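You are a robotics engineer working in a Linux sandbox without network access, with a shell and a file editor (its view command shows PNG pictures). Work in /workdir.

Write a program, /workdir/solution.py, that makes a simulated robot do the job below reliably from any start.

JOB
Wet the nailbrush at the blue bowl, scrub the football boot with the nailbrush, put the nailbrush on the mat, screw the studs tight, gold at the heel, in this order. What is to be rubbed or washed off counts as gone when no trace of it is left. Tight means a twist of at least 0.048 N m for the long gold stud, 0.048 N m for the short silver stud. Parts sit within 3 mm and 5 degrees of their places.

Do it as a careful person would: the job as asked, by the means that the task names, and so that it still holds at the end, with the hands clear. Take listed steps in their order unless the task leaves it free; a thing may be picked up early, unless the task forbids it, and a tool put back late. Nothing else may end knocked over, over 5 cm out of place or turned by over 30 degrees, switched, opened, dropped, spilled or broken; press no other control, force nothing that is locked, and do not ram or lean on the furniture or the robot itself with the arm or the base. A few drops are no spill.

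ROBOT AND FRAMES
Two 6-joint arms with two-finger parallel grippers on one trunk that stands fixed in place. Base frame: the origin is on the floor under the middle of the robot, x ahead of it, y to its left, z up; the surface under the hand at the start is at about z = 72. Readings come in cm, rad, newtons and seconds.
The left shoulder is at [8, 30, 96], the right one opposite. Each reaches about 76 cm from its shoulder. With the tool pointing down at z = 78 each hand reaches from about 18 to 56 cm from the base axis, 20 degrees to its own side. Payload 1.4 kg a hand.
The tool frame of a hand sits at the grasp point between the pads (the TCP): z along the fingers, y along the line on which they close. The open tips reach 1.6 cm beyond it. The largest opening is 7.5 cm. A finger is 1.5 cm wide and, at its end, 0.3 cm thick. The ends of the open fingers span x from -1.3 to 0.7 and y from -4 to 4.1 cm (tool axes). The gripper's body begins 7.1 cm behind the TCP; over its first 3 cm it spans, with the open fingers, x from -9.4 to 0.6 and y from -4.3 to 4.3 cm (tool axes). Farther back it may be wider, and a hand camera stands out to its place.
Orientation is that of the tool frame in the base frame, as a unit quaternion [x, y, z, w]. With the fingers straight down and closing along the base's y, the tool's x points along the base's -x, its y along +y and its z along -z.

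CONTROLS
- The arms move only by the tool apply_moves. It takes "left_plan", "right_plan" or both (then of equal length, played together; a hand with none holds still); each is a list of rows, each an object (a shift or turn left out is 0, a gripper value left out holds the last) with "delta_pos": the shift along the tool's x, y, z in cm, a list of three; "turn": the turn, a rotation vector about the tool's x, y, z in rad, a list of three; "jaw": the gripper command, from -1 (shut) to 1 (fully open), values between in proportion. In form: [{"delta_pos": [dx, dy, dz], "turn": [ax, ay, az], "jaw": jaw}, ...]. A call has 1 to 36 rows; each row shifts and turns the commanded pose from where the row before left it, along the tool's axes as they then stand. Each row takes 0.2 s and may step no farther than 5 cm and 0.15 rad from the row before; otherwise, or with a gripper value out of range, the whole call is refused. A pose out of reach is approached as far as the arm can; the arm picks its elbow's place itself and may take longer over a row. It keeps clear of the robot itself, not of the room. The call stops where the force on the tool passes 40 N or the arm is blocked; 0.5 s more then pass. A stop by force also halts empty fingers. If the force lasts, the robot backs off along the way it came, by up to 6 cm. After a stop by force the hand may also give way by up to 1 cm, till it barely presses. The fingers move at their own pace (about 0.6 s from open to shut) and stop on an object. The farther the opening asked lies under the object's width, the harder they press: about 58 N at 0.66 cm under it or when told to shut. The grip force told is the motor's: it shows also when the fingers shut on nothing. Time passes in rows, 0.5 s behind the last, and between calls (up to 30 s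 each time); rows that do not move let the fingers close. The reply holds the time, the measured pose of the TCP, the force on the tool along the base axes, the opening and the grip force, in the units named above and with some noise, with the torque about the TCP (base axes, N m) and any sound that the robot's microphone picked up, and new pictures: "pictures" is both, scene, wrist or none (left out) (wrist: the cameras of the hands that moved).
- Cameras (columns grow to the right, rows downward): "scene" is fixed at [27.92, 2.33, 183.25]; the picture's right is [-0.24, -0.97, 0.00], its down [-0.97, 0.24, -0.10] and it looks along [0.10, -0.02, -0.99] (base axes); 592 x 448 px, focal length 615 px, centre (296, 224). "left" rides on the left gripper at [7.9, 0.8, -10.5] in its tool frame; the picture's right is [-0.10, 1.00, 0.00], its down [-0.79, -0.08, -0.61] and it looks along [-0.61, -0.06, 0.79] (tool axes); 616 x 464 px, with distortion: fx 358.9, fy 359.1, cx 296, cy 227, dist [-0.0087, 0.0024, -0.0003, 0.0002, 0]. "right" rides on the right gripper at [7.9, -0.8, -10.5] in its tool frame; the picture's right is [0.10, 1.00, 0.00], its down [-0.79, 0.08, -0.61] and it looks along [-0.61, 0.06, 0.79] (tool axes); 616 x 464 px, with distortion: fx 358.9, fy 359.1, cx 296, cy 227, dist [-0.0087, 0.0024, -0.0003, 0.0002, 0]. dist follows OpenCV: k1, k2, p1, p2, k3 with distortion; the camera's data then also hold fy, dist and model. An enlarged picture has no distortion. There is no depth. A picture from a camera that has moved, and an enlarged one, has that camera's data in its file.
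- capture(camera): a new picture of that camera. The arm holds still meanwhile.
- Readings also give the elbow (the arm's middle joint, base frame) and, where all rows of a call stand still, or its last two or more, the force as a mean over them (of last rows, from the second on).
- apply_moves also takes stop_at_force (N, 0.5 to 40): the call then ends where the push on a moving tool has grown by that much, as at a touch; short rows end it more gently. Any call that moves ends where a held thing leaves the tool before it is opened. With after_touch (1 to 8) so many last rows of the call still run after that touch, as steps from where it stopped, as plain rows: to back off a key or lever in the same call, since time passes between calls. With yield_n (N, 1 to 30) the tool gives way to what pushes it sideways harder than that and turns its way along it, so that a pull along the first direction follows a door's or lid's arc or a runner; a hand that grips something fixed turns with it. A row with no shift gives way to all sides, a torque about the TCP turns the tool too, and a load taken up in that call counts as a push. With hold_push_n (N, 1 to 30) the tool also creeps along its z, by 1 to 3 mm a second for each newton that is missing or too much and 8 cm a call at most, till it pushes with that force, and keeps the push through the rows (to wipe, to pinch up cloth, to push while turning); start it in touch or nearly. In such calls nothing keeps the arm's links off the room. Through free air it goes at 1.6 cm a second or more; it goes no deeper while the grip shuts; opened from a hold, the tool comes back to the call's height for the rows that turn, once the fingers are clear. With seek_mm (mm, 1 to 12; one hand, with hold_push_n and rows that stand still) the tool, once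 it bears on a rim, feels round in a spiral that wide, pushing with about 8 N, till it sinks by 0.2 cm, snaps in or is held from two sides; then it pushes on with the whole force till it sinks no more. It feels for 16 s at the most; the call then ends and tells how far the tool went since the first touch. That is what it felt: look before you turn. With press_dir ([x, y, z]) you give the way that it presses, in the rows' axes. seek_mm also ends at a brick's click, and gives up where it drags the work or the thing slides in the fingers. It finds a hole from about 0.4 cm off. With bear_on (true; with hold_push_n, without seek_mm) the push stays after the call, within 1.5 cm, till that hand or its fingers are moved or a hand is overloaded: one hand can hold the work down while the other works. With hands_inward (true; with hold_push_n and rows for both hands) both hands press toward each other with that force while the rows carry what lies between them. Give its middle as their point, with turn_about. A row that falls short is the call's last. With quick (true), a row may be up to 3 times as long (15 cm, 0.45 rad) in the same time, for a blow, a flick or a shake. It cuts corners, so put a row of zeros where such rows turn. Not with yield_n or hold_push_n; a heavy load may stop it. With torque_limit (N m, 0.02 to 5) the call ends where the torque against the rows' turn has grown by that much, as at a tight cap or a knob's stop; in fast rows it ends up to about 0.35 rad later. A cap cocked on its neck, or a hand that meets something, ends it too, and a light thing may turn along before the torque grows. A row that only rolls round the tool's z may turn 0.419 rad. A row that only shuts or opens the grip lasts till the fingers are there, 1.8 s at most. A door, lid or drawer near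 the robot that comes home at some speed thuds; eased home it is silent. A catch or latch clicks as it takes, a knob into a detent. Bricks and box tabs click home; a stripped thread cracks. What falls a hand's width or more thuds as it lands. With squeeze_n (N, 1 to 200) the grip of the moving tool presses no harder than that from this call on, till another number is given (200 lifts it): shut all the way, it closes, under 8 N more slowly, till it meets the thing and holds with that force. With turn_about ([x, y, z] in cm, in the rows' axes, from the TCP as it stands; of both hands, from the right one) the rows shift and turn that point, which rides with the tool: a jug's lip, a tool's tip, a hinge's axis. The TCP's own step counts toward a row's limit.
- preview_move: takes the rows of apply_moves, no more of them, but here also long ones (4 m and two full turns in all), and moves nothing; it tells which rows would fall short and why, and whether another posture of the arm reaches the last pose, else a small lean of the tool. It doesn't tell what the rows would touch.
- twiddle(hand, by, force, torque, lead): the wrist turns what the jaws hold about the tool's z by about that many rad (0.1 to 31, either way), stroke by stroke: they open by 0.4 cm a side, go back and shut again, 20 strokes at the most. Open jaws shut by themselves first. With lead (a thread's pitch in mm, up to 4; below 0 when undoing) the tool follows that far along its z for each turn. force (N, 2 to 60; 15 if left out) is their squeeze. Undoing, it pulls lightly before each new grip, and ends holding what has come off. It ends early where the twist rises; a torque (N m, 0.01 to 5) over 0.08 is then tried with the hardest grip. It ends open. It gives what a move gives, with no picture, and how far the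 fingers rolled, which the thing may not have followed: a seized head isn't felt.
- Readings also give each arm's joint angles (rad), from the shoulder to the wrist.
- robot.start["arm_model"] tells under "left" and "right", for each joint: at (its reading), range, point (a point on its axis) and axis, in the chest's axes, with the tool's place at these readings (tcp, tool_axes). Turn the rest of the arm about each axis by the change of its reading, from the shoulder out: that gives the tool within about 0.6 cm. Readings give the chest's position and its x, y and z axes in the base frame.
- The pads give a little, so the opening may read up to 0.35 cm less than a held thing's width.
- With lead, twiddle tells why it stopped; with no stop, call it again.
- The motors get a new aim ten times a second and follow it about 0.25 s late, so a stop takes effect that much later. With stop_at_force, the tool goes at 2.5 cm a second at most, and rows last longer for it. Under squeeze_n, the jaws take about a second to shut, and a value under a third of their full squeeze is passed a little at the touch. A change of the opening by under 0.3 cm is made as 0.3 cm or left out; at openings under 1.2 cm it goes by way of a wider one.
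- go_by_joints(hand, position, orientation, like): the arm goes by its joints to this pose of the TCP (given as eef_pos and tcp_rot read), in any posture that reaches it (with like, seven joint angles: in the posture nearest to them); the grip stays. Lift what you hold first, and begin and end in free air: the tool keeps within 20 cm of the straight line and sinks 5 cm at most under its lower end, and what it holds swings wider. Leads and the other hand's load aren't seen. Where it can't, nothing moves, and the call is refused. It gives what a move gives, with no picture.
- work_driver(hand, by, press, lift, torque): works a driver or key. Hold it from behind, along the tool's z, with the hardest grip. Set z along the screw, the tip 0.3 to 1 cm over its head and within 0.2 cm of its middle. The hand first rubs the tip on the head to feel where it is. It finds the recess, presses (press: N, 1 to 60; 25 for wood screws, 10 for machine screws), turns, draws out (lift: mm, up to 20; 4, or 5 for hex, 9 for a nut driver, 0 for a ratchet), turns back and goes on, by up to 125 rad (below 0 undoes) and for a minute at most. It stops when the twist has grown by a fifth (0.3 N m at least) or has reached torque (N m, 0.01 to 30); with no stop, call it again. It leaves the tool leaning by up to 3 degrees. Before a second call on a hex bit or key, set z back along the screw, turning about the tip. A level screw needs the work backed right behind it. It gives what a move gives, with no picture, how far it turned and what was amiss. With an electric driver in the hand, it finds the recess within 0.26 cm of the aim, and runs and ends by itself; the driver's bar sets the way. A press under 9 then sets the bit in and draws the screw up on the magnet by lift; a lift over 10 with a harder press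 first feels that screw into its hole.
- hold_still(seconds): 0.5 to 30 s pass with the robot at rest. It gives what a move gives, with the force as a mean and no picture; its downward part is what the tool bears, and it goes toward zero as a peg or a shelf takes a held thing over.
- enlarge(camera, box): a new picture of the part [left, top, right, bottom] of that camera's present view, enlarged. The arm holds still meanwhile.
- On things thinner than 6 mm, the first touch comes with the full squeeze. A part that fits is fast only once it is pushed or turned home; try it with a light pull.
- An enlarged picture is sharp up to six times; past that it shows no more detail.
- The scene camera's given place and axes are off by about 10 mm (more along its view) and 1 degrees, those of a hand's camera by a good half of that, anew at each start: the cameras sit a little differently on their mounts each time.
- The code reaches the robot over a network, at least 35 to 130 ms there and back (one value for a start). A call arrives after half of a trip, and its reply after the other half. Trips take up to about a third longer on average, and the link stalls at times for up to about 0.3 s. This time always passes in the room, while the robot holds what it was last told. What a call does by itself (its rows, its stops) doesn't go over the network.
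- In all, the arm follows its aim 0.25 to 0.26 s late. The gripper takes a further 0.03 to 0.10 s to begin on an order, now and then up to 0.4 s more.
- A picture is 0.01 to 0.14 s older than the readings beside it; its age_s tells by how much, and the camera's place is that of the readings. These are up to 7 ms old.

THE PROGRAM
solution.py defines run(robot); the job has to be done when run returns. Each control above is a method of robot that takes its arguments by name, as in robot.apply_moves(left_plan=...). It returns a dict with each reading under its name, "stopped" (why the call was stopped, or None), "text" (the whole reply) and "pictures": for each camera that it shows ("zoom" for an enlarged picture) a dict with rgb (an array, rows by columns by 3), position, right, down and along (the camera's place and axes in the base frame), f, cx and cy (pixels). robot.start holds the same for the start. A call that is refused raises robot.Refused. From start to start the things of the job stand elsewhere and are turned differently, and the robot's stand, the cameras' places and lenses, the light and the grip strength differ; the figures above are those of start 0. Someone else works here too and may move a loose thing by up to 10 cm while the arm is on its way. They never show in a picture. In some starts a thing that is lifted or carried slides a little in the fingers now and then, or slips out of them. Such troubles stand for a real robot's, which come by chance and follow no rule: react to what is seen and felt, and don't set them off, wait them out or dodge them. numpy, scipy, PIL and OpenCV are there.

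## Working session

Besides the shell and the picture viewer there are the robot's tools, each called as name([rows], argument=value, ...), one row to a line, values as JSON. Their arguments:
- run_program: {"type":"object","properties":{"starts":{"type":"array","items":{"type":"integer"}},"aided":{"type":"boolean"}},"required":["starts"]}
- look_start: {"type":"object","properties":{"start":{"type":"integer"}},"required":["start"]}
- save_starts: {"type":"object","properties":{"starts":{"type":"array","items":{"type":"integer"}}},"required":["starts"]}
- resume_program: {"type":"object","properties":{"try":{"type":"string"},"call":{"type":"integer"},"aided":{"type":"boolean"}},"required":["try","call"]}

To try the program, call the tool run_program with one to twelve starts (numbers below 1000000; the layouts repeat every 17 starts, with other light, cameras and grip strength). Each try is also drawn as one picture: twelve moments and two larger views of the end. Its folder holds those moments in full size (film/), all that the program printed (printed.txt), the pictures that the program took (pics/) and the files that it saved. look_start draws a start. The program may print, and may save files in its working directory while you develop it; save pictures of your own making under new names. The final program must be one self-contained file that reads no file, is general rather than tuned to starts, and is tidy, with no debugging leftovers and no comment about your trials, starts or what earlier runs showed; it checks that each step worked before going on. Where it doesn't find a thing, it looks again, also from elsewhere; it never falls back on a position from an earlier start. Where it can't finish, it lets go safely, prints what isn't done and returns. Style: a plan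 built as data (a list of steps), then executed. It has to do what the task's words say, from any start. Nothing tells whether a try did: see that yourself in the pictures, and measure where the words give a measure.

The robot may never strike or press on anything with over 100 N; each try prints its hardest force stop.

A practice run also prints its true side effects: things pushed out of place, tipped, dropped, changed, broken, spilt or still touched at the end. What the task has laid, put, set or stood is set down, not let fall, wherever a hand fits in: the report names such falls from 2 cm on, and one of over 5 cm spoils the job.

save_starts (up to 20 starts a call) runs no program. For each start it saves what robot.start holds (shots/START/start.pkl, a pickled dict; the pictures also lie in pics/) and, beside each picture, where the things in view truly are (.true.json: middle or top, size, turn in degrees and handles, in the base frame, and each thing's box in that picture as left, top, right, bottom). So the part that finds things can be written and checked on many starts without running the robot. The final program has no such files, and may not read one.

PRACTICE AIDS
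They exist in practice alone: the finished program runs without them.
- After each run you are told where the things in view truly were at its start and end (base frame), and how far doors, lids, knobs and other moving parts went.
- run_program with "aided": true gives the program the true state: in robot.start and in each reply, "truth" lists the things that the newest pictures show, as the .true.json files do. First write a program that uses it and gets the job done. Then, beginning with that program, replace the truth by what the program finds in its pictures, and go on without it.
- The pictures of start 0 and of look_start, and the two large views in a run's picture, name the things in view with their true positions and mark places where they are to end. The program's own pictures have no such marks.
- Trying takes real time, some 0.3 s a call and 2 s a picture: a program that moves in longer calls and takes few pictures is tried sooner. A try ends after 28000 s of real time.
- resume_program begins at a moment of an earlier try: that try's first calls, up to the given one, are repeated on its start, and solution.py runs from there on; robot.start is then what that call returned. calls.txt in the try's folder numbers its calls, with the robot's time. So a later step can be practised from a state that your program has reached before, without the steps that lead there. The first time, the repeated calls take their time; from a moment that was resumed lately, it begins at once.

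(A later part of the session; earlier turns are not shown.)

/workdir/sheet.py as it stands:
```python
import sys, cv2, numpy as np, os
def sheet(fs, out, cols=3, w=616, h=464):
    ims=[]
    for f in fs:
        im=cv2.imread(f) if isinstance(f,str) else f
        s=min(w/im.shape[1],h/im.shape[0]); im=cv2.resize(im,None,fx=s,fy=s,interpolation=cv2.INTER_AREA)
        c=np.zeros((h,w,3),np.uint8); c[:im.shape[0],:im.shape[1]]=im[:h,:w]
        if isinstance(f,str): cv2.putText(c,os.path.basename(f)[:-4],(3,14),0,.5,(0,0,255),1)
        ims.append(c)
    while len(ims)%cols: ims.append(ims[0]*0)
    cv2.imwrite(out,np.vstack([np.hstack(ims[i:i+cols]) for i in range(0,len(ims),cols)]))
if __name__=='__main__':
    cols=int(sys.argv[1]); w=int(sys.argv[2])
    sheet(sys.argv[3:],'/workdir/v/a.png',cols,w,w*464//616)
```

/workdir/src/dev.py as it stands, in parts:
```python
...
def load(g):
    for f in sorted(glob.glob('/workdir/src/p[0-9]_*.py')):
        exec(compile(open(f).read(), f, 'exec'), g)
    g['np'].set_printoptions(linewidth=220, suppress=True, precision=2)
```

```bash
cd /workdir; cat src/p5_space.py src/p6_fit.py src/dev.py src/exp.py src/off.py; cat runs/012_start1/solution.py
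```

```text
# ---------------------------------------------------------------- keeping clear of things

FINGER_Z = np.array([-5.1, -3.4, -2.3, -1.2, -0.3, 0.4, 1.0, 1.45])
FINGER_BACK = np.array([-8.6, -5.6, -4.1, -2.7, -2.0, -1.55, -1.1, -0.8])
FINGER_FRONT = np.linspace(0.7, 0.4, 8)
FINGER_THICK = np.array([3.2, 2.3, 1.6, 1.0, 0.75, 0.55, 0.35, 0.2])


def hand_spheres(opening, camera_y):
    """Spheres (x, y, z, radius) that cover a hand in its tool frame, padded more the farther from the tips."""
    spheres = [(x, side * (opening / 2 + 0.08 + y), z, 0.12)
               for z, back, front, thick in zip(FINGER_Z, FINGER_BACK, FINGER_FRONT, FINGER_THICK)
               for x in np.linspace(back, front, 3 if z > -1 else 5) for y in (0, thick) for side in (-1, 1)]
    spheres += [(x, y, z, 0.8) for x in np.linspace(-8.6, -0.2, 4) for y in np.linspace(-3.5, 3.5, 4) for z in (-6.5, -9.3)]
    spheres += [(x, camera_y, -11.5, 0.7) for x in (0.5, 2.5, 4.5, 6.5)]
    spheres += [(8.7, camera_y, -11.5, 1.3), (-4.35, 0, -11, 3.1), (-4.35, 0, -14, 3.1)]
    spheres = np.array(spheres)
    spheres[:, 3] += np.minimum(0.45, 0.045 * np.linalg.norm(spheres[:, :3] - [0, 0, 1.5], axis=1))
    return spheres


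def finger_solids(pose, opening):
    """The fingers as convex solids, for what they hide from the camera."""
    solids = []
    for side in (-1, 1):
        normals = np.array([[0, -side, 0], [0, side, 0.42], [0, 0, 1], [1, 0, 0.03], [-1, 0, 0.7], [0, 0, -1]])
        offsets = np.array([0.03 - opening / 2, opening / 2 + 1.1, 1.68, 0.72, 2.1, 5.1])
        normals = normals @ pose[1].T
        solids.append((normals, offsets + normals @ pose[0]))
    return solids


def box_distance(points, low, high):
    d = np.maximum(np.asarray(low) - points, points - np.asarray(high))
    return np.linalg.norm(np.maximum(d, 0), axis=-1) + np.minimum(d.max(-1), 0)


class Scene:
    """What is known about the things on the table."""

    def __init__(self):
        self.board = self.boot = self.bowl = self.brush = self.mat = None
        self.studs = []

    def ground(self, points):
        """Height of the table or the board under points."""
        x, y, _ = np.moveaxis(self.board.local(points), -1, 0)
        return self.board.p[2] + np.where((abs(x + 5) < 13) & (abs(y) < 22), BOARD, TABLE)

    def distance(self, points, skip=()):
        local = self.board.local(points)
        gaps = [local[..., 2] - TABLE, box_distance(local, (-18, -22, TABLE), (8, 22, BOARD)),
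                box_distance(local, (-13.75, -14, TABLE), (-11.25, 14, RACK)),
                box_distance(local, (20, -99, TABLE), (99, 99, 14))]
        local = self.boot.local(points)
        along = np.clip(local[..., 1], -10.1, 9.6)
        beside = np.hypot(local[..., 0], local[..., 1] - along) \
            - np.interp(along, [-10.1, -6.5, -3, 3, 9.6], [3.7, 5.2, 4.95, 4.1, 3.9])
        gaps += [box_distance(np.stack([beside, local[..., 2]], -1), (-99, -99), (0, 0)),
                 box_distance(local, (-4, -11, TABLE), (4, 11, BOARD - 0.3)) - 1.5]
        for stud in self.studs:
            if stud not in skip:
                x, y, z = np.moveaxis((points - stud.p) @ stud.R, -1, 0)
                height = CONES[stud.kind][2]
                gaps.append(box_distance(np.stack([np.hypot(x, y) - np.interp(z, [0.8, height], [1.0, 0.6]), z], -1),
                                         (-9, -0.2), (0, height)))
        if self.bowl is not None:
            x, y, z = np.moveaxis(points - self.bowl.p, -1, 0)
            gaps.append(box_distance(np.stack([np.hypot(x, y), z], -1), (5.6, -9), (6.7, 0)))
        if self.brush is not None and self.brush not in skip:
            gaps.append(box_distance((points - self.brush.p) @ self.brush.R, -BRUSH * [0.5, 0.5, 1], BRUSH * [0.5, 0.5, 0]))
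        return np.min(gaps, 0)

    def clearance(self, arm, q, opening=None, load=None, skip=()):
        """Smallest gap between the things and an arm with its load (spheres in the tool frame), per posture."""
        spheres = hand_spheres(arm.opening if opening is None else opening, arm.mount[0][1])
        spheres = spheres if load is None else np.vstack([spheres, load])
        q = np.nan_to_num(q)
        p, R, joints, _ = arm.chain.forward(q + arm.error[:6])
        hand = p[:, None] + spheres[:, :3] @ np.swapaxes(R, 1, 2)
        links = np.stack([joints[:, 4], joints[:, 3], (2 * joints[:, 3] + joints[:, 2]) / 3], 1)
        points, radii = np.concatenate([hand, links], 1), np.r_[spheres[:, 3], 5.5, 5.0, 4.0]
        gaps = self.distance(points + arm.error[6:9], skip) - radii
        points, radii = points[:, radii > 0.7], radii[radii > 0.7]
        upper = joints[:, 2:3] - joints[:, 1:2]
        part = np.clip(((points - joints[:, 1:2]) * upper).sum(-1, keepdims=True) / (upper ** 2).sum(-1, keepdims=True), -0.3, 0.7)
        own = np.minimum(box_distance(points, (-10, -42, 79), (16, 42, 86.5)),
                         np.linalg.norm(points - joints[:, 1:2] - part * upper, axis=-1) - 5.5) - radii - 1.0
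        return np.minimum(gaps.min(1), own.min(1))

    def route(self, arm, goal, load=None, skip=()):
        """Postures from where an arm is to a goal posture, keeping clear of everything."""
        ends = np.array([arm.q, goal])
        places = arm.pose_at(ends)[0]
        tight = np.minimum(self.clearance(arm, ends, load=load, skip=skip), 1.5) - 0.25

        def steps(a, b, fine=1.0):
            (p0, p1), (R0, R1) = arm.pose_at(np.array([a, b]))
            size = max(np.linalg.norm(p1 - p0) / 3.5, np.linalg.norm(to_vector(R0.T @ R1)) / 0.125, abs(b - a).max() / 0.14)
            n = max(1, int(np.ceil(size * fine)))
            return a + (b - a) * np.arange(1, n + 1)[:, None] / n

        def free(path):
            away = np.linalg.norm(arm.pose_at(path)[0][:, None] - places, axis=2)
            needed = np.minimum((tight + 0.2 * away).min(1), 1.5)
            return self.clearance(arm, path, load=load, skip=skip) > needed

        nodes = list(ends)
        for q in (*ends, ends.mean(0)):
            p, R = arm.pose_at(q)
            inward = unit((arm.base - p) * [1, 1, 0])
            for shift in (4 * UP, 9 * UP, 17 * UP, -5 * R[:, 2], -12 * R[:, 2], 10 * UP + 6 * inward, 20 * UP + 8 * inward):
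                nodes.append(arm.joints(p + shift, R))
            for radius, height in ((36, 98), (48, 98), (42, 110)):
                nodes.append(arm.joints((arm.base * [1, 1, 0]) - radius * inward + height * UP, attitude(heading(-inward), 0.6)))
        nodes = np.array(nodes)
        usable = (arm.chain.margin(nodes) > 0.03) & free(np.nan_to_num(nodes))
        nodes = nodes[usable | (np.arange(len(nodes)) < 2)]
        cost = np.linalg.norm((nodes[:, None] - nodes) * [2, 2, 1.5, 1, 1, 0.7], axis=2) + 0.1
        queue, done = [(0.0, 0.0, (0,))], set()
        while queue:
            _, spent, chain = heapq.heappop(queue)
            last = chain[-1]
            if last in done or (len(chain) > 1 and not free(steps(nodes[chain[-2]], nodes[last], 2.5)).all()):
                continue
            if last == 1:
                return np.vstack([steps(nodes[i], nodes[j]) for i, j in zip(chain, chain[1:])])
            done.add(last)
            for i in set(range(len(nodes))) - done:
                heapq.heappush(queue, (spent + cost[last, i] + cost[i, 1] * (i != 1), spent + cost[last, i], chain + (i,)))
        raise Trouble(f"there is no free way for the {arm.side} arm")

    def travel(self, arm, pose, load=None, skip=(), rest=2):
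        """Take an arm through free air to a pose."""
        goal = arm.joints(*pose)
        if not arm.chain.margin(goal) > -0.02:
            raise Trouble(f"the {arm.side} arm cannot reach there")
        aims = arm.aims(self.route(arm, goal, load, skip))
        return arm.send(aims + aims[-1:] * rest)


BRUSH = np.array([10.5, 3.8, 3.7])


# ---------------------------------------------------------------- screwing a stud in

WASHER_TOP = 0.07                         # above the sole
PITCH = 0.08
GRIP = np.array([0.22, 0.0, 1.32])        # where a leaning hand takes the hexagon, tool frame
ROUND_STUD = 3.0                          # opening that clears the hexagon's corners


def hand_heading(R):
    return heading(R[..., 1]) - np.pi / 2


def upright(held, tip, yaw):
    """Tool pose at a heading that holds a stud upright with its pin's end at a point."""
    sideways = unit(np.array([0, 1.0, 0]) - held.axis * held.axis[1])
    R = spin(UP, yaw) @ np.array([np.cross(sideways, held.axis), sideways, held.axis])
    return tip - R @ held.tip, R


def longest_run(allowed):
    """First and last index of the longest row of True."""
    labels, count = ndimage.label(allowed)
    if not count:
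        return None
    run = np.nonzero(labels == np.bincount(labels)[1:].argmax() + 1)[0]
    return run[0], run[-1]


def swing(scene, arm, point, pose_at, opening, skip=()):
    """The widest range of headings round a point through which the hand can turn."""
    yaws = heading(point - arm.base) + np.arange(-100, 101, 5) * DEG
    q = arm.joints(*stack([pose_at(yaw) for yaw in yaws]))
    run = longest_run((arm.chain.margin(q) > 0.04) & (scene.clearance(arm, q, opening, skip=skip) > 0.02))
    return (yaws[run[0]], yaws[run[1]]) if run else (0.0, 0.0)


def arc(pose_at, start, end, step=0.135):
    return [pose_at(yaw) for yaw in np.linspace(start, end, 2 + int(abs(end - start) / step))[1:]]


def watch(arm, guess, span=0.0, tilt=8 * DEG, width=5.0):
    """Fit a stud in a new close picture; it may lie up to `span` cm from the guess."""
    view = arm.zoom(guess.middle, width)
    sketch = Sketch(view, guess.middle, finger_solids(arm.pose(), arm.opening))
    tilts = np.linspace(-tilt, tilt, 2 * int(tilt / (4 * DEG) + 0.5) + 1)
    if span:
        guess = recognise(sketch, [guess], span)[0]
    stud = search(guess, [sketch], (0,) if span else (-0.12, 0, 0.12), tilts)
    return stud, sketch


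def find_washer(sketch, place):
    washer = search(Rings(place, WASHER), [sketch], np.linspace(-0.3, 0.3, 7), loose=(0.6, 0.003), reach=0.07)
    return washer
"""dev helpers: load parts as one namespace, logging robot wrapper"""
import glob, os, pickle, time, sys
os.environ.setdefault('OMP_NUM_THREADS','1'); os.environ.setdefault('OPENBLAS_NUM_THREADS','1')
def source():
    return ''.join(open(f).read() for f in sorted(glob.glob('/workdir/src/p[0-9]_*.py')))
def load(g):
    for f in sorted(glob.glob('/workdir/src/p[0-9]_*.py')):
        exec(compile(open(f).read(), f, 'exec'), g)
    g['np'].set_printoptions(linewidth=220, suppress=True, precision=2)
import json
LOG=[]
def truth(robot,arm=None):
    r=robot.capture(camera=arm.side if arm else 'scene'); return r['truth']
def near(T,p,name='stud'):
    c=[t for t in T if name in t['name']]
    return min(c,key=lambda t:np.linalg.norm(np.array(t['centre'])-p)) if c else None
def quick_cal(arm,boot,verbose=True):
    az=heading(boot.p-arm.base)
    p,R=arm.pose(); arm.line((p+[0,0,7],R),rest=0); arm.resync()
    n=0
    for dy,lean,row in [(0,.1,110),(.55,.2,100),(.45,.65,55),(0,.7,50),(-.45,.6,60),(-.5,.15,110),(0,.4,80)]:
        for dist in (22,25,28,31,34,37,40):
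            pose=viewpoint(arm,boot.p+boot.R@[-1.5,0,0],az+dy,lean,dist,row)
            if pose[0][2]>boot.p[2]+7 and arm.camera(pose)[0][2]>boot.p[2]+6 and arm.chain.margin(arm.joints(*pose))>.06: break
        else: continue
        arm.line(pose,rest=2); v=arm.look()
        arm.brightest=np.maximum(arm.brightest,v.rgb.max(2))
        ok=boot.sight(arm,v)
        if ok: rms=arm.calibrate()
        if verbose: print('cal',dy,lean,dist,ok,len(arm.sightings[-1][2]) if ok else 0,round(rms,2) if ok else '',arm.pose()[0]-pose[0])
    arm.tips=finger_tips(arm); rms=arm.calibrate()
    e=arm.error;print('calibrated',arm.side,arm.tips is not None,round(rms,2),'off',e[:6]/DEG,'shift',e[6:9],'cam',e[9:12],e[12:15]/DEG,'lash',(BACKLASH+e[16:])/DEG)
def save_state(name,*arms):
    pickle.dump([{k:v for k,v in a.__dict__.items() if k not in('robot','reply','lens','chain')}|{'chain':a.chain.__dict__} for a in arms],open(name,'wb'))

def startno():
    return int(os.getcwd().split('start')[-1])
import os
def gpoint(lean):
    d=np.array([np.sin(lean),0,np.cos(lean)]); f=np.array([-np.cos(lean),0,np.sin(lean)])
    s=np.clip(.2*(1/np.tan(max(lean,.01))-np.tan(lean)),-.35,.7)
    return np.array([.5,0,1.58])-.25*d+s*f
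def at(point,yaw,lean,G=None):
    R=attitude(yaw,lean); return point-R@(gpoint(lean) if G is None else G),R
def say(tag,arm,G=np.zeros(3),ref=np.zeros(3)):
    p,R=arm.pose(); r=arm.reply
    print(tag,'t%.0f'%r['clock'],'at',p+R@G-ref,'yaw %.1f'%(heading(R[:,1])/DEG-90),'open %.2f'%arm.opening,'grip',r[arm.side+'_grip_force'],'F',arm.force,'M',r[arm.side+'_moment'],r['stopped'] or '', ' '.join(l for l in r['text'].split('\n') if 'sound' in l or 'hear' in l))
def tz(robot,arm,point,width,ref):
    import json
    arm.lens.p,arm.lens.R=arm.camera(arm.pose()); size=arm.lens.size
    half=size/2*np.clip(width*arm.lens.scale(point)/size[0],1/6,1.); mid=np.clip(arm.lens.pixels(point),half,size-half)
    r=robot.enlarge(camera=arm.side,box=[float(v) for v in np.r_[mid-half,mid+half]])
    t=near(r.get('truth',[]),point)
    if t: print('   truth',np.array(t['centre'])-ref,t['yaw'],t['tilt'])
    return arm.view(r['pictures']['zoom']),t
_log=open('log.txt','w')
def log(*a):
    print(*a,file=_log,flush=True)
def say(tag,arm,G=np.zeros(3),ref=np.zeros(3)):
    p,R=arm.pose(); r=arm.reply
    log(tag,'t%.0f'%r['clock'],'at',p+R@G-ref,'yaw %.1f'%(heading(R[:,1])/DEG-90),'open %.2f'%arm.opening,'grip',r[arm.side+'_grip_force'],'F',arm.force,'M',r[arm.side+'_moment'],r['stopped'] or '', [l for l in r['text'].split('\n') if not l.startswith(('left','right','chest','clock','stopped'))] or '')
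TR={}
def tz(robot,arm,point,width):
    arm.lens.p,arm.lens.R=arm.camera(arm.pose()); size=arm.lens.size
    half=size/2*np.clip(width*arm.lens.scale(point)/size[0],1/6,1.); mid=np.clip(arm.lens.pixels(point),half,size-half)
    r=robot.enlarge(camera=arm.side,box=[float(v) for v in np.r_[mid-half,mid+half]])
    TR['t']=near(r.get('truth',[]),point)
    return arm.view(r['pictures']['zoom'])
def tt(ref=0):
    t=TR['t']; return 'truth %s %d/%d'%(np.array(t['centre'])-ref,t['yaw'],t['tilt']) if t else ''
NPIC=[0]
def keep(view,*bodies,sk=None):
    from PIL import Image
    im=(255*(view.rgb/255)**.7).astype(np.uint8).copy()
    for b in bodies:
        P,A,L=b.edges(view.p)
        if sk is not None: k=sk.visible(P); P,A=P[k],A[k]
        for a,c in zip(view.pixels(P-.025*A),view.pixels(P+.025*A)): cv2.line(im,tuple((a*16).astype(int)),tuple((c*16).astype(int)),(255,0,255),1,cv2.LINE_AA,4)
    NPIC[0]+=1; Image.fromarray(im).save('fit%03d.jpg'%NPIC[0],quality=85); return NPIC[0]
DATA=[]
def stash(tag,view,arm,**k):
    DATA.append(dict(tag=tag,view={a:b for a,b in view.__dict__.items() if a!='rgb'},png=cv2.imencode('.png',view.rgb)[1],pose=arm.pose(),opening=arm.opening,truth=TR.get('t'),q=arm.q,sense=arm.sense,
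        **{a:(b.__dict__ if isinstance(b,Body) else b) for a,b in k.items()}))
    with open('data.pkl','ab') as f: pickle.dump(DATA.pop(),f)
def spy(robot):
    """log every zoom's truth"""
    real=robot.enlarge
    def enlarge(**k):
        r=real(**k); TR['all']=r.get('truth',[]); return r
    robot.enlarge=enlarge
    g=globals(); w=g['watch']
    def watch(arm,guess,*a,**k):
        s,sk=w(arm,guess,*a,**k); TR['t']=near(TR['all'],s.middle); i=keep(sk.view,s,sk=sk); h=s.seen_from(arm.pose())
        if TR.get('stash'): stash('watch',sk.view,arm,stud=s,guess=guess)
        log('  see',i,s.kind[0],'%.2f'%s.score,'mid',s.middle,'tilt %.1f yaw %.1f'%(s.tilt/DEG,heading(s.R[:,0])/DEG),'in',h.middle,tt()); return s,sk
    g['watch']=watch
def say(tag,arm,G=np.zeros(3),ref=np.zeros(3)):
    p,R=arm.pose(); r=arm.reply
    log(tag,'t%.0f'%r['clock'],'at',p+R@G-ref,'yaw %.1f'%(heading(R[:,1])/DEG-90),'open %.2f'%arm.opening,'grip',r[arm.side+'_grip_force'],'F',arm.force,'M',r[arm.side+'_moment'],r['stopped'] or '', [l for l in r['text'].split('\n') if not l.startswith(('left','right','chest','clock','stopped'))] or '')
import sys; sys.path.insert(0,'/workdir/src'); sys.path.insert(0,'/workdir')
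import dev,pickle,json,glob,time; dev.load(globals())
from PIL import Image
from sheet import sheet
def pic(f):
    d=json.load(open(f[:-4]+'.json')); d['rgb']=np.array(Image.open(f).convert('RGB')); return d
def show(ims,cols=4,w=None,out='/workdir/v/a.png'):
    ims=[np.dstack([i]*3) if i.ndim==2 else i for i in ims]
    if w: ims=[cv2.resize(i,(w,w*i.shape[0]//i.shape[1]),interpolation=cv2.INTER_AREA) for i in ims]
    H=max(i.shape[0] for i in ims); W=max(i.shape[1] for i in ims)
    ims=[np.pad(i,((0,H-i.shape[0]),(0,W-i.shape[1]),(0,0))) for i in ims]
    while len(ims)%cols: ims.append(0*ims[0])
    Image.fromarray(np.vstack([np.hstack(ims[i:i+cols]) for i in range(0,len(ims),cols)]).astype(np.uint8)).save(out)
def draw(view,stud,sk=None,crop=1.7,size=380):
    P,A,L=stud.edges(view.p)
    if sk is not None: k=sk.visible(P); P,A=P[k],A[k]
    c=view.pixels(stud.middle); s=view.scale(stud.middle)*crop; z=size/2/s
    M=np.array([[z,0,size/2-z*c[0]],[0,z,size/2-z*c[1]]])
    im=cv2.warpAffine((255*(view.rgb/255)**.7).astype(np.uint8),M,(size,size),flags=cv2.INTER_CUBIC)
    for a,b in zip(view.pixels(P-.03*A),view.pixels(P+.03*A)):
        cv2.line(im,tuple(((M@[*a,1])*16).astype(int)),tuple(((M@[*b,1])*16).astype(int)),(255,0,255),1,cv2.LINE_AA,4)
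    cv2.putText(im,'%s %.2f t%.0f'%(stud.kind[0],stud.score,stud.tilt/DEG),(2,13),0,.45,(255,0,0),1)
    return im
def data(run):
    out=[]
    with open(run+'/data.pkl','rb') as f:
        while True:
            try: d=pickle.load(f)
            except EOFError: return out
            v=View.__new__(View); v.__dict__.update(d['view']); v.rgb=cv2.imdecode(d.pop('png'),1); d['view']=v
            for k,b in d.items():
                if isinstance(b,dict) and 'score' in b:
                    o=(Stud if 'kind' in b else Rings).__new__(Stud if 'kind' in b else Rings); o.__dict__.update(b); d[k]=o
            out.append(d)
import sys; sys.path.insert(0,'/workdir/src')
import dev,pickle,time; dev.load(globals()); exec(open('/workdir/src/exp.py').read())
def run(robot):
    T=robot.start['truth']; b=near(T,0,'boot')['centre']; spy(robot)
    sc=Scene(); boot=sc.boot=sc.board=Boot([b[0],b[1],86.4],0)
    L=Arm(robot,'left'); quick_cal(L,boot,False)
    n=startno(); kind,sock,force,tl={1:('silver',3,10,None),18:('silver',4,10,.06),35:('gold',0,10,.15),52:('gold',1,8,None)}[n]
    lean=45*DEG; G=GRIP
    stud=Stud('silver',[32.6,3.8,73.4],spin(UP,-57*DEG)) if kind=='silver' else Stud('gold',[32.5,24.6,73.4],spin(UP,5*DEG))
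    def grasp(s): 
        R=attitude(heading(s.R[:,0]),lean); return s.middle-R@G,R
    L.jaw=-.2
    p,R=grasp(stud); sc.travel(L,(p+[0,0,2.6],R)); L.resync(); L.relax(); stud,_=watch(L,stud,.9)
    L.line(grasp(stud),step=.7); L.settle(grasp(stud),G,tries=3); L.relax()
    for i in range(5):
        stud,_=watch(L,stud); h=stud.seen_from(L.pose()).middle-G
        if abs(h[1])<.035 and np.linalg.norm(h)<.15: break
        L.settle(grasp(stud),G,(.12,.025,.12),L.pose()[1],tries=3); L.relax(); say('centre',L,G,stud.middle)
    L.set_opening(0,rest=9,squeeze_n=6); L.set_opening(0,rest=3,squeeze_n=40); say('firm',L,G,stud.middle)
    if L.opening<1: return
    held=stud.seen_from(L.pose())
    p,R=L.pose(); L.line((p+[0,0,3],R),step=1); held=watch(L,held.carried(L.pose()))[0].seen_from(L.pose())
    k=boot.sockets[sock]+WASHER_TOP*UP
    lo,hi=swing(sc,L,k,lambda y:upright(held,k,y),2.0); log('swing',lo/DEG,hi/DEG); hi=min(hi,(lo+hi)/2+1); lo=max(lo,hi-2)
    sc.travel(L,upright(held,k+4.5*UP,hi)); L.relax()
    w=find_washer(Sketch(L.zoom(k,3),k),k); log('washer %.2f'%w.score,w.p-k); k=w.p
    for attempt in range(4):
        L.line(upright(held,k+.3*UP,hi),step=.7); L.relax()
        for i in range(4):
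            s,sk=watch(L,held.carried(L.pose())); held=s.seen_from(L.pose())
            w=find_washer(Sketch(sk.view,k,sk.solids+[s.solid()]),k); ray=unit(k-sk.view.p); d=w.p-k
            k=k+d-ray*(d@ray); log('washer %.2f'%w.score,d,'tip',s.tip-k)
            if np.linalg.norm((s.tip-k)[:2])<.07: break
            L.settle(upright(held,k+.25*UP,hi),held.tip,(.04,.04,.15),tries=4); L.relax()
        L.follow([upright(held,k+d*UP,hi) for d in (.05,-.1,-.25,-.4,-.4)]); say('down',L,held.tip,k)
        L.follow(arc(lambda y:upright(held,k-.35*UP,y),hi,lo,.1)); say('first',L,held.tip,k)
        L.follow([upright(held,k+d*UP,lo) for d in (.1,.3,.5,.7)],rest=2); say('lift',L,held.tip,k)
        s,sk=watch(L,held.carried(L.pose()),.9,16*DEG); held=s.seen_from(L.pose())
        w=find_washer(Sketch(sk.view,k,sk.solids+[s.solid()]),k); log('washer %.2f'%w.score,w.p-k,'tip',s.tip-w.p)
        if s.tip[2]-k[2]<.15: log('ENGAGED'); break
        ray=unit(k-sk.view.p); d=w.p-k; k=k+d-ray*(d@ray)
        L.follow(arc(lambda y:upright(held,k+.8*UP,y),lo,hi))
    else: print('never'); return
    total=(hi-lo)/DEG
    L.relax(); L.set_opening(3.0,rest=3); s,_=watch(L,s,.6)
    if s.tilt>8*DEG: print('not engaged'); return
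    z=.4
    def turnpose(yaw,z,lean=50*DEG):
        R=attitude(yaw,lean); return k+[0,0,max(z+.425,.6)]-R@G,R
    lo,hi=swing(sc,L,k,lambda y:turnpose(y,0),3.0); log('swing',lo/DEG,hi/DEG); hi=min(hi,(lo+hi)/2+1.6); lo=max(lo,hi-3.2)
    def cycle(s,force,span,hold=False,tag='',**opt):
        y1=hi-(hi-heading(s.R[:,0]))%(np.pi/3); now=hand_heading(L.pose()[1]); span=min(span,y1-lo)
        if hold: y1=now+wrap(y1-now-.3,np.pi/3)+.3
        poses=arc(lambda y:turnpose(y,z+.2),now,y1)+[turnpose(y1,z)]; nb=len(poses)
        poses+=[turnpose(y1,z)]*(6 if force>=8 else 10)
        L.follow(poses,rest=0,jaws=[-.2]*nb+[-1]*(len(poses)-nb),squeeze_n=force)
        if hold: say('shut',L,G,k)
        L.follow(arc(lambda y:turnpose(y,z-.03),y1,y1-span,.05 if hold else .135),rest=3 if hold else 1,**opt); say(tag+' span %.0f'%(span/DEG),L,G,k)
        if hold: watch(L,s,.6)
        L.jaw=-.2; L.relax(2)
        return watch(L,s.placed(s.p,spin(UP,hand_heading(L.pose()[1]))) if not hold else s,.6)[0]
    last=TR['t']['yaw']; stuck=0
    for st in range(26):
        s=cycle(s,force if total<1850 else 5,180*DEG if total<1700 else 50*DEG,tag='stroke%d'%st,**({'torque_limit':tl} if tl and (st<2 or total>1700) else {})); z=np.clip(s.p[2]-k[2],0,.5); k[:2]+=.5*(s.p-k)[:2]
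        d=(last-TR['t']['yaw']+20)%360-20; last=TR['t']['yaw']; total+=d; log('  height %.3f turned %d total %d'%(s.p[2]-k[2],d,total))
        if total>1850 and d<35: break
    for F in (5,8,8,12,12,16,24,36,58,58):
        s=Stud(kind,k,spin(UP,TR['t']['yaw']*DEG)); z=0
        s=cycle(s,F,30*DEG,True,'F%d'%F)
        d=(last-TR['t']['yaw']+20)%360-20; last=TR['t']['yaw']; total+=d; log('  F',F,'turned %d total %d'%(d,total))
    p,R=L.pose(); L.line((p+[0,0,2.5],R))
```

View /workdir/start0/pics/000_scene.png

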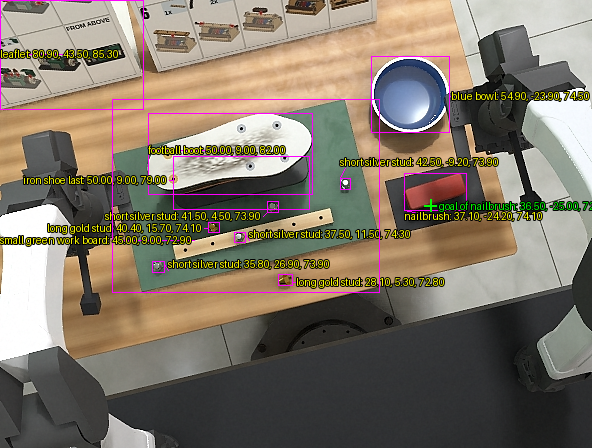

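```bash
cd /workdir; python3 - <<'E'
import pickle,numpy as np
L=pickle.load(open('layouts.pkl','rb'))
print(type(L), (list(L.keys()) if isinstance(L,dict) else len(L)))
for n in range(17):
    T=L[n]
    out=[]
    for t in T:
        if any(k in t['name'] for k in('boot','bowl','brush','mat')): out.append('%s %s y%s'%(t['name'][:9],t['centre'],t.get('yaw')))
    print(n,' | '.join(out))
print(L[0])
E
ls runs; ls runs/005_start0 2>/dev/null | head; ls runs/005*
```

```text
<class 'dict'> [0, 1, 2, 3, 4, 5, 6, 7, 8, 9, 10, 11, 12, 13, 14, 15, 16]
002_start0
003_start0
004_start0
004_start11
004_start17
005_start0
005_start20
005_start21
005_start22
005_start23
005_start24
005_start27
005_start28
005_start29
005_start31
005_start32
005_start33
006_start11
006_start15
007_start11
007_start15
008_start1
008_start18
008_start35
009_start1
009_start18
009_start35
009_start52
010_start1
010_start18
010_start35
010_start52
011_start1
011_start18
011_start35
011_start52
012_start1
012_start18
012_start35
012_start52
013_start1
013_start18
013_start35
calls.txt
film
film.png
log.pkl
pics
printed.txt
solution.py
runs/005_start0:
calls.txt
film
film.png
log.pkl
pics
printed.txt
solution.py

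runs/005_start20:
calls.txt
film
film.png
log.pkl
pics
printed.txt
solution.py

runs/005_start21:
calls.txt
film
film.png
log.pkl
pics
printed.txt
solution.py

runs/005_start22:
calls.txt
film
film.png
log.pkl
pics
printed.txt
solution.py

runs/005_start23:
calls.txt
film
film.png
log.pkl
pics
printed.txt
solution.py

runs/005_start24:
calls.txt
film
film.png
log.pkl
pics
printed.txt
solution.py

runs/005_start27:
calls.txt
film
film.png
log.pkl
pics
printed.txt
solution.py

runs/005_start28:
calls.txt
film
film.png
log.pkl
pics
printed.txt
solution.py

runs/005_start29:
calls.txt
film
film.png
log.pkl
pics
printed.txt
solution.py

runs/005_start31:
calls.txt
film
film.png
log.pkl
pics
printed.txt
solution.py

runs/005_start32:
calls.txt
film
film.png
log.pkl
pics
printed.txt
solution.py

runs/005_start33:
calls.txt
film
film.png
log.pkl
pics
printed.txt
solution.pyTraceback (most recent call last):
  File "<stdin>", line 8, in <module>
KeyError: 'centre'
```

```bash
cd /workdir; python3 - <<'E'
import pickle,numpy as np
L=pickle.load(open('layouts.pkl','rb'))
for t in L[0]: print(t)
for n in range(17):
    T=L[n]
    out=[]
    for t in T:
        if any(k in t['name'] for k in('boot','bowl','brush','mat')): out.append('%s %s y%s'%(t['name'][:9],t.get('centre',t.get('top',t)),t.get('yaw')))
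    print(n,' | '.join(out))
E
python3 - <<'E'
import pickle
s=pickle.load(open('/workdir/shots/0/start.pkl','rb'))
for side in('left','right'): print(side,s['arm_model'][side])
E
cat runs/005_start0/solution.py | head -60; ls runs/005_start0/pics
```

```text
{'name': 'nailbrush', 'centre': [37.1, -24.2, 74.1], 'size': [10.5, 3.8, 3.7], 'yaw': 94.0, 'tilt': 0, 'foot_top_z': [72.3, 76.0], 'box': [404, 173, 466, 210]}
{'name': 'blue bowl', 'centre': [54.9, -23.9, 74.5], 'size': [13.2, 12.9, 5.0], 'yaw': -18.0, 'tilt': 0, 'foot_top_z': [72.0, 77.0], 'box': [371, 56, 449, 132]}
{'name': 'football boot', 'centre': [50.0, 9.0, 82.0], 'size': [27.0, 10.3, 8.9], 'yaw': -90.0, 'tilt': 0, 'foot_top_z': [77.5, 86.4], 'box': [148, 113, 312, 194]}
{'name': 'mat', 'top': [36.5, -25.0, 72.3], 'size': [17.0, 10.0], 'yaw': -90.0}
{'name': 'long gold stud', 'centre': [40.4, 15.7, 74.1], 'size': [2.0, 1.7, 2.4], 'yaw': -122.0, 'tilt': 0, 'foot_top_z': [72.9, 75.3], 'box': [208, 222, 219, 232]}
{'name': 'long gold stud', 'centre': [28.1, 5.3, 72.8], 'size': [2.0, 1.7, 2.4], 'yaw': 9.0, 'tilt': 90, 'foot_top_z': [72.0, 73.7], 'box': [278, 274, 292, 285]}
{'name': 'short silver stud', 'centre': [35.8, 26.9, 73.9], 'size': [2.0, 1.7, 2.0], 'yaw': 66.0, 'tilt': 0, 'foot_top_z': [72.9, 74.9], 'box': [152, 261, 164, 272]}
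{'name': 'short silver stud', 'centre': [37.5, 11.5, 74.3], 'size': [2.0, 1.7, 2.0], 'yaw': -39.0, 'tilt': 0, 'foot_top_z': [73.3, 75.3], 'box': [234, 232, 245, 242]}
{'name': 'short silver stud', 'centre': [41.5, 4.5, 73.9], 'size': [2.0, 1.7, 2.0], 'yaw': 89.0, 'tilt': 0, 'foot_top_z': [72.9, 74.9], 'box': [267, 201, 278, 212]}
{'name': 'short silver stud', 'centre': [42.5, -9.2, 73.9], 'size': [2.0, 1.7, 2.0], 'yaw': 153.0, 'tilt': 0, 'foot_top_z': [72.9, 74.9], 'box': [340, 178, 350, 189]}
{'name': 'iron shoe last', 'centre': [50.0, 9.0, 79.0], 'size': [25.0, 11.0, 12.2], 'yaw': -90.0, 'tilt': 0, 'foot_top_z': [72.9, 85.1], 'box': [173, 156, 309, 209]}
{'name': 'small green work board', 'centre': [45.0, 9.0, 72.9], 'size': [44.0, 26.0, 1.8], 'yaw': -90.0, 'tilt': 0, 'foot_top_z': [72.0, 73.8], 'box': [112, 99, 379, 292]}
{'name': 'leaflet', 'centre': [80.9, 43.5, 85.3], 'size': [42.0, 19.3, 26.5], 'yaw': -90.0, 'tilt': 0, 'foot_top_z': [72.0, 98.5], 'box': [0, 0, 143, 109]}
0 nailbrush [37.1, -24.2, 74.1] y94.0 | blue bowl [54.9, -23.9, 74.5] y-18.0 | football  [50.0, 9.0, 82.0] y-90.0 | mat [36.5, -25.0, 72.3] y-90.0
1 nailbrush [31.9, -20.1, 74.1] y90.0 | blue bowl [54.4, -24.8, 74.5] y-122.0 | football  [50.0, 14.0, 82.0] y-90.0 | mat [36.5, -20.0, 72.3] y-90.0
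2 nailbrush [42.3, -8.2, 74.1] y34.0 | blue bowl [71.9, -10.8, 74.5] y80.0 | football  [60.0, 24.0, 82.0] y-90.0 | mat [46.5, -10.0, 72.3] y-90.0
3 nailbrush [38.0, -23.5, 74.1] y91.0 | blue bowl [58.7, -20.3, 74.5] y-5.0 | football  [50.0, 14.0, 82.0] y-90.0 | mat [36.5, -20.0, 72.3] y-90.0
4 nailbrush [42.9, -14.5, 74.1] y-25.0 | blue bowl [70.3, -14.5, 74.5] y-104.0 | football  [60.0, 19.0, 82.0] y-90.0 | mat [46.5, -15.0, 72.3] y-90.0
5 nailbrush [35.1, -18.9, 74.1] y28.0 | blue bowl [51.5, -18.5, 74.5] y93.0 | football  [50.0, 14.0, 82.0] y-90.0 | mat [36.5, -20.0, 72.3] y-90.0
6 nailbrush [46.8, -19.3, 74.1] y119.0 | blue bowl [62.5, -22.9, 74.5] y-143.0 | football  [55.0, 14.0, 82.0] y-90.0 | mat [41.5, -20.0, 72.3] y-90.0
7 nailbrush [31.2, -10.4, 74.1] y-70.0 | blue bowl [51.6, -13.8, 74.5] y90.0 | football  [50.0, 19.0, 82.0] y-90.0 | mat [36.5, -15.0, 72.3] y-90.0
8 nailbrush [33.8, -25.6, 74.1] y159.0 | blue bowl [53.2, -28.6, 74.5] y167.0 | football  [50.0, 9.0, 82.0] y-90.0 | mat [36.5, -25.0, 72.3] y-90.0
9 nailbrush [49.9, -21.1, 74.1] y-95.0 | blue bowl [67.5, -19.1, 74.5] y-146.0 | football  [60.0, 14.0, 82.0] y-90.0 | mat [46.5, -20.0, 72.3] y-90.0
10 nailbrush [44.0, -20.1, 74.1] y-69.0 | blue bowl [58.6, -23.8, 74.5] y-49.0 | football  [60.0, 9.0, 82.0] y-90.0 | mat [46.5, -25.0, 72.3] y-90.0
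11 nailbrush [34.8, -30.1, 74.1] y14.0 | blue bowl [51.3, -22.0, 74.5] y88.0 | football  [50.0, 9.0, 82.0] y-90.0 | mat [36.5, -25.0, 72.3] y-90.0
12 nailbrush [40.7, -17.7, 74.1] y-82.0 | blue bowl [55.0, -13.6, 74.5] y-66.0 | football  [55.0, 19.0, 82.0] y-90.0 | mat [41.5, -15.0, 72.3] y-90.0
13 nailbrush [49.6, -16.2, 74.1] y115.0 | blue bowl [68.0, -17.5, 74.5] y27.0 | football  [60.0, 19.0, 82.0] y-90.0 | mat [46.5, -15.0, 72.3] y-90.0
14 nailbrush [40.6, -24.5, 74.1] y84.0 | blue bowl [62.1, -21.0, 74.5] y-162.0 | football  [55.0, 14.0, 82.0] y-90.0 | mat [41.5, -20.0, 72.3] y-90.0
15 nailbrush [29.7, -15.2, 74.1] y-66.0 | blue bowl [54.0, -19.3, 74.5] y116.0 | football  [45.0, 19.0, 82.0] y-90.0 | mat [31.5, -15.0, 72.3] y-90.0
16 nailbrush [32.6, -16.1, 74.1] y-132.0 | blue bowl [56.5, -16.1, 74.5] y-14.0 | football  [50.0, 19.0, 82.0] y-90.0 | mat [36.5, -15.0, 72.3] y-90.0
left {'at': [-0.00244, 0.46443, 0.0, 1.63485, 1.03568, 1.58336, -0.01239], 'range': [[-2.58309, 3.01942], [-1.53589, 2.05949], [0.0, 0.0], [0.03491, 3.05433], [-1.53589, 1.53589], [0.03491, 3.10669], [-2.05949, 2.05949]], 'point': [[6.0, 30.0, -4.09], [8.0, 30.0, 0.0], [8.0, 30.0, 0.0], [19.83, 30.03, 23.6], [44.01, 30.09, 16.43], [48.01, 30.1, 9.05], [44.08, 30.14, 5.5]], 'axis': [[0.0, 0.0, -1.0], [-0.0024, 1.0, 0.0], [0.0, 0.0, 0.0], [-0.0024, 1.0, 0.0], [-0.0024, 1.0, 0.0], [1.0, 0.0024, 0.0065], [-0.0065, -0.0126, 0.9999]], 'slides': [False, False, False, False, False, False, False], 'tcp': [39.76, 30.35, -7.63], 'tool_axes': [[-0.9999, 0.0099, -0.0063], [0.0098, 0.9999, 0.0127], [0.0065, 0.0126, -0.9999]]}
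right {'at': [-0.00628, 0.46513, 0.0, 1.6345, 1.03603, 1.58354, -0.00873], 'range': [[-2.58309, 3.01942], [-1.53589, 2.05949], [0.0, 0.0], [0.03491, 3.05433], [-1.53589, 1.53589], [0.03491, 3.10669], [-2.05949, 2.05949]], 'point': [[6.0, -30.0, -4.09], [8.0, -30.01, 0.0], [8.0, -30.01, 0.0], [19.84, -30.08, 23.59], [44.02, -30.23, 16.41], [48.02, -30.26, 9.04], [44.09, -30.28, 5.48]], 'axis': [[0.0, 0.0, 1.0], [0.0062, 1.0, 0.0], [0.0, 0.0, 0.0], [0.0062, 1.0, 0.0], [0.0062, 1.0, 0.0], [-1.0, 0.0062, -0.0059], [0.0058, -0.0128, -0.9999]], 'slides': [False, False, False, False, False, False, False], 'tcp': [39.76, -30.46, -7.64], 'tool_axes': [[-1.0, -0.0026, -0.0058], [-0.0025, 0.9999, -0.0128], [0.0058, -0.0128, -0.9999]]}
import sys; sys.path.insert(0,'/workdir/src')
from lib0 import *
def px(c,p):
    d=np.array(p)-c['position']; z=d@c['along']; return c['cx']+c['f']*(d@c['right'])/z,c['cy']+c['f']*(d@c['down'])/z
def run(robot):
    log=[]; t0=time.time()
    T=robot.start['truth']
    boot=np.array([t['centre'] for t in T if t['name']=='football boot'][0])
    try:
        L=Arm(robot,'left',log);Rr=Arm(robot,'right',log)
        def zoom(A,u,v,w,tag):
            h=w*464/616
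            u=np.clip(u,w/2,616-w/2);v=np.clip(v,h/2,464-h/2)
            A.note(tag,robot.enlarge(camera=A.h,box=[float(u-w/2),float(v-h/2),float(u+w/2),float(v+h/2)]))
        for A in (L,Rr):
            A.go(A.p+[0,0,6],A.R,'up')
        def view(A,target,yaw,tilt,dist,row):
            R=tool(yaw,tilt); sg=1 if A.h=='left' else -1
            ang=np.radians(37.6)+np.arctan((row-227)/359)
            look=R@np.array([-np.sin(ang),-.06*sg,np.cos(ang)])
            cam=np.array(target)-look*dist
            p=cam-R@[7.9,.8*sg,-10.5]
            if p[2]<90.5 or cam[2]<93 or p[0]<22 or A.K.ik(p,R) is None: return None
            return p,R
        rng=np.random.default_rng(2)
        for A in (L,Rr):
            studs=[t for t in T if 'stud' in t['name'] and (t['centre'][1]>3)==(A is L)]
            for t in studs:
                for side in (-1,1):
                    for k in range(300):
                        c=t['centre'];az=np.arctan2(c[1]-A.K.pt[0][1],c[0]-6)
                        v=view(A,c,az+side*rng.uniform(.3,.9),rng.uniform(-.2,.3),rng.uniform(24,32),rng.uniform(90,160))
                        if v: break
                    else: continue
                    r=A.go(*v,'sview',still=3,step=4.5,pictures='wrist')
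                    u,v=px(r['pictures'][A.h],c)
                    zoom(A,u,v,130,('stud',t))
            n=0
            for k in range(2000):
                c=boot+[-6,0,0];az=np.arctan2(c[1]-A.K.pt[0][1],c[0]-6)
                v=view(A,c,az+rng.uniform(-.7,.7),rng.uniform(-.2,.5),rng.uniform(24,34),rng.uniform(90,130))
                if v:
                    A.go(*v,'view',still=3,step=4.5,pictures='wrist');n+=1
                    if n==5:break
            if A is Rr:
                for t in T:
                    if t['name'] in('nailbrush','blue bowl'):
                      for side in (-1,1):
                        for k in range(300):
                            c=t['centre'];az=np.arctan2(c[1]-A.K.pt[0][1],c[0]-6)
                            v=view(A,c,az+side*rng.uniform(.2,.7),rng.uniform(-.2,.7),rng.uniform(24,36),rng.uniform(90,130))
                            if v: break
                        else: continue
                        A.go(*v,(t['name'],t),still=3,step=4.5,pictures='wrist')
            sg=1 if A is L else -1
            A.go([36,30*sg if A is L else -15,93],tool(0,-.2),'home',step=4.5)
            for j in (1,0,-.6):
                A.go(A.p,A.R,'jaw',jaw=j,still=2)
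                zoom(A,296,195,270 if j==1 else 170,'tips')
            A.go([36,32*sg,95],tool(0,0),'home',step=4.5,jaw=1)
000_left.json
000_left.png
000_right.json
000_right.png
000_scene.json
000_scene.png
003_left.json
003_left.png
004_zoom.json
004_zoom.png
005_left.json
005_left.png
007_zoom.json
007_zoom.png
008_left.json
008_left.png
009_zoom.json
009_zoom.png
010_left.json
010_left.png
012_zoom.json
012_zoom.png
013_left.json
013_left.png
014_zoom.json
014_zoom.png
015_left.json
015_left.png
017_zoom.json
017_zoom.png
018_left.json
018_left.png
019_zoom.json
019_zoom.png
020_left.json
020_left.png
022_zoom.json
022_zoom.png
023_left.json
023_left.png
024_zoom.json
024_zoom.png
025_left.json
025_left.png
027_zoom.json
027_zoom.png
028_left.json
028_left.png
029_left.json
029_left.png
031_left.json
031_left.png
032_left.json
032_left.png
033_left.json
033_left.png
037_zoom.json
037_zoom.png
039_zoom.json
039_zoom.png
042_zoom.json
042_zoom.png
044_right.json
044_right.png
045_zoom.json
045_zoom.png
046_right.json
046_right.png
048_zoom.json
048_zoom.png
049_right.json
049_right.png
050_right.json
050_right.png
051_right.json
051_right.png
053_right.json
053_right.png
054_right.json
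054_right.png
055_right.json
055_right.png
057_right.json
057_right.png
058_right.json
058_right.png
060_right.json
060_right.png
064_zoom.json
064_zoom.png
066_zoom.json
066_zoom.png
068_zoom.json
068_zoom.png
```

```bash
cd /workdir; python3 sheet.py 3 520 runs/005_start0/pics/054_right.png runs/005_start0/pics/055_right.png runs/005_start0/pics/057_right.png runs/005_start0/pics/058_right.png runs/005_start0/pics/028_left.png runs/005_start0/pics/031_left.png
```

```text
(no output)
```

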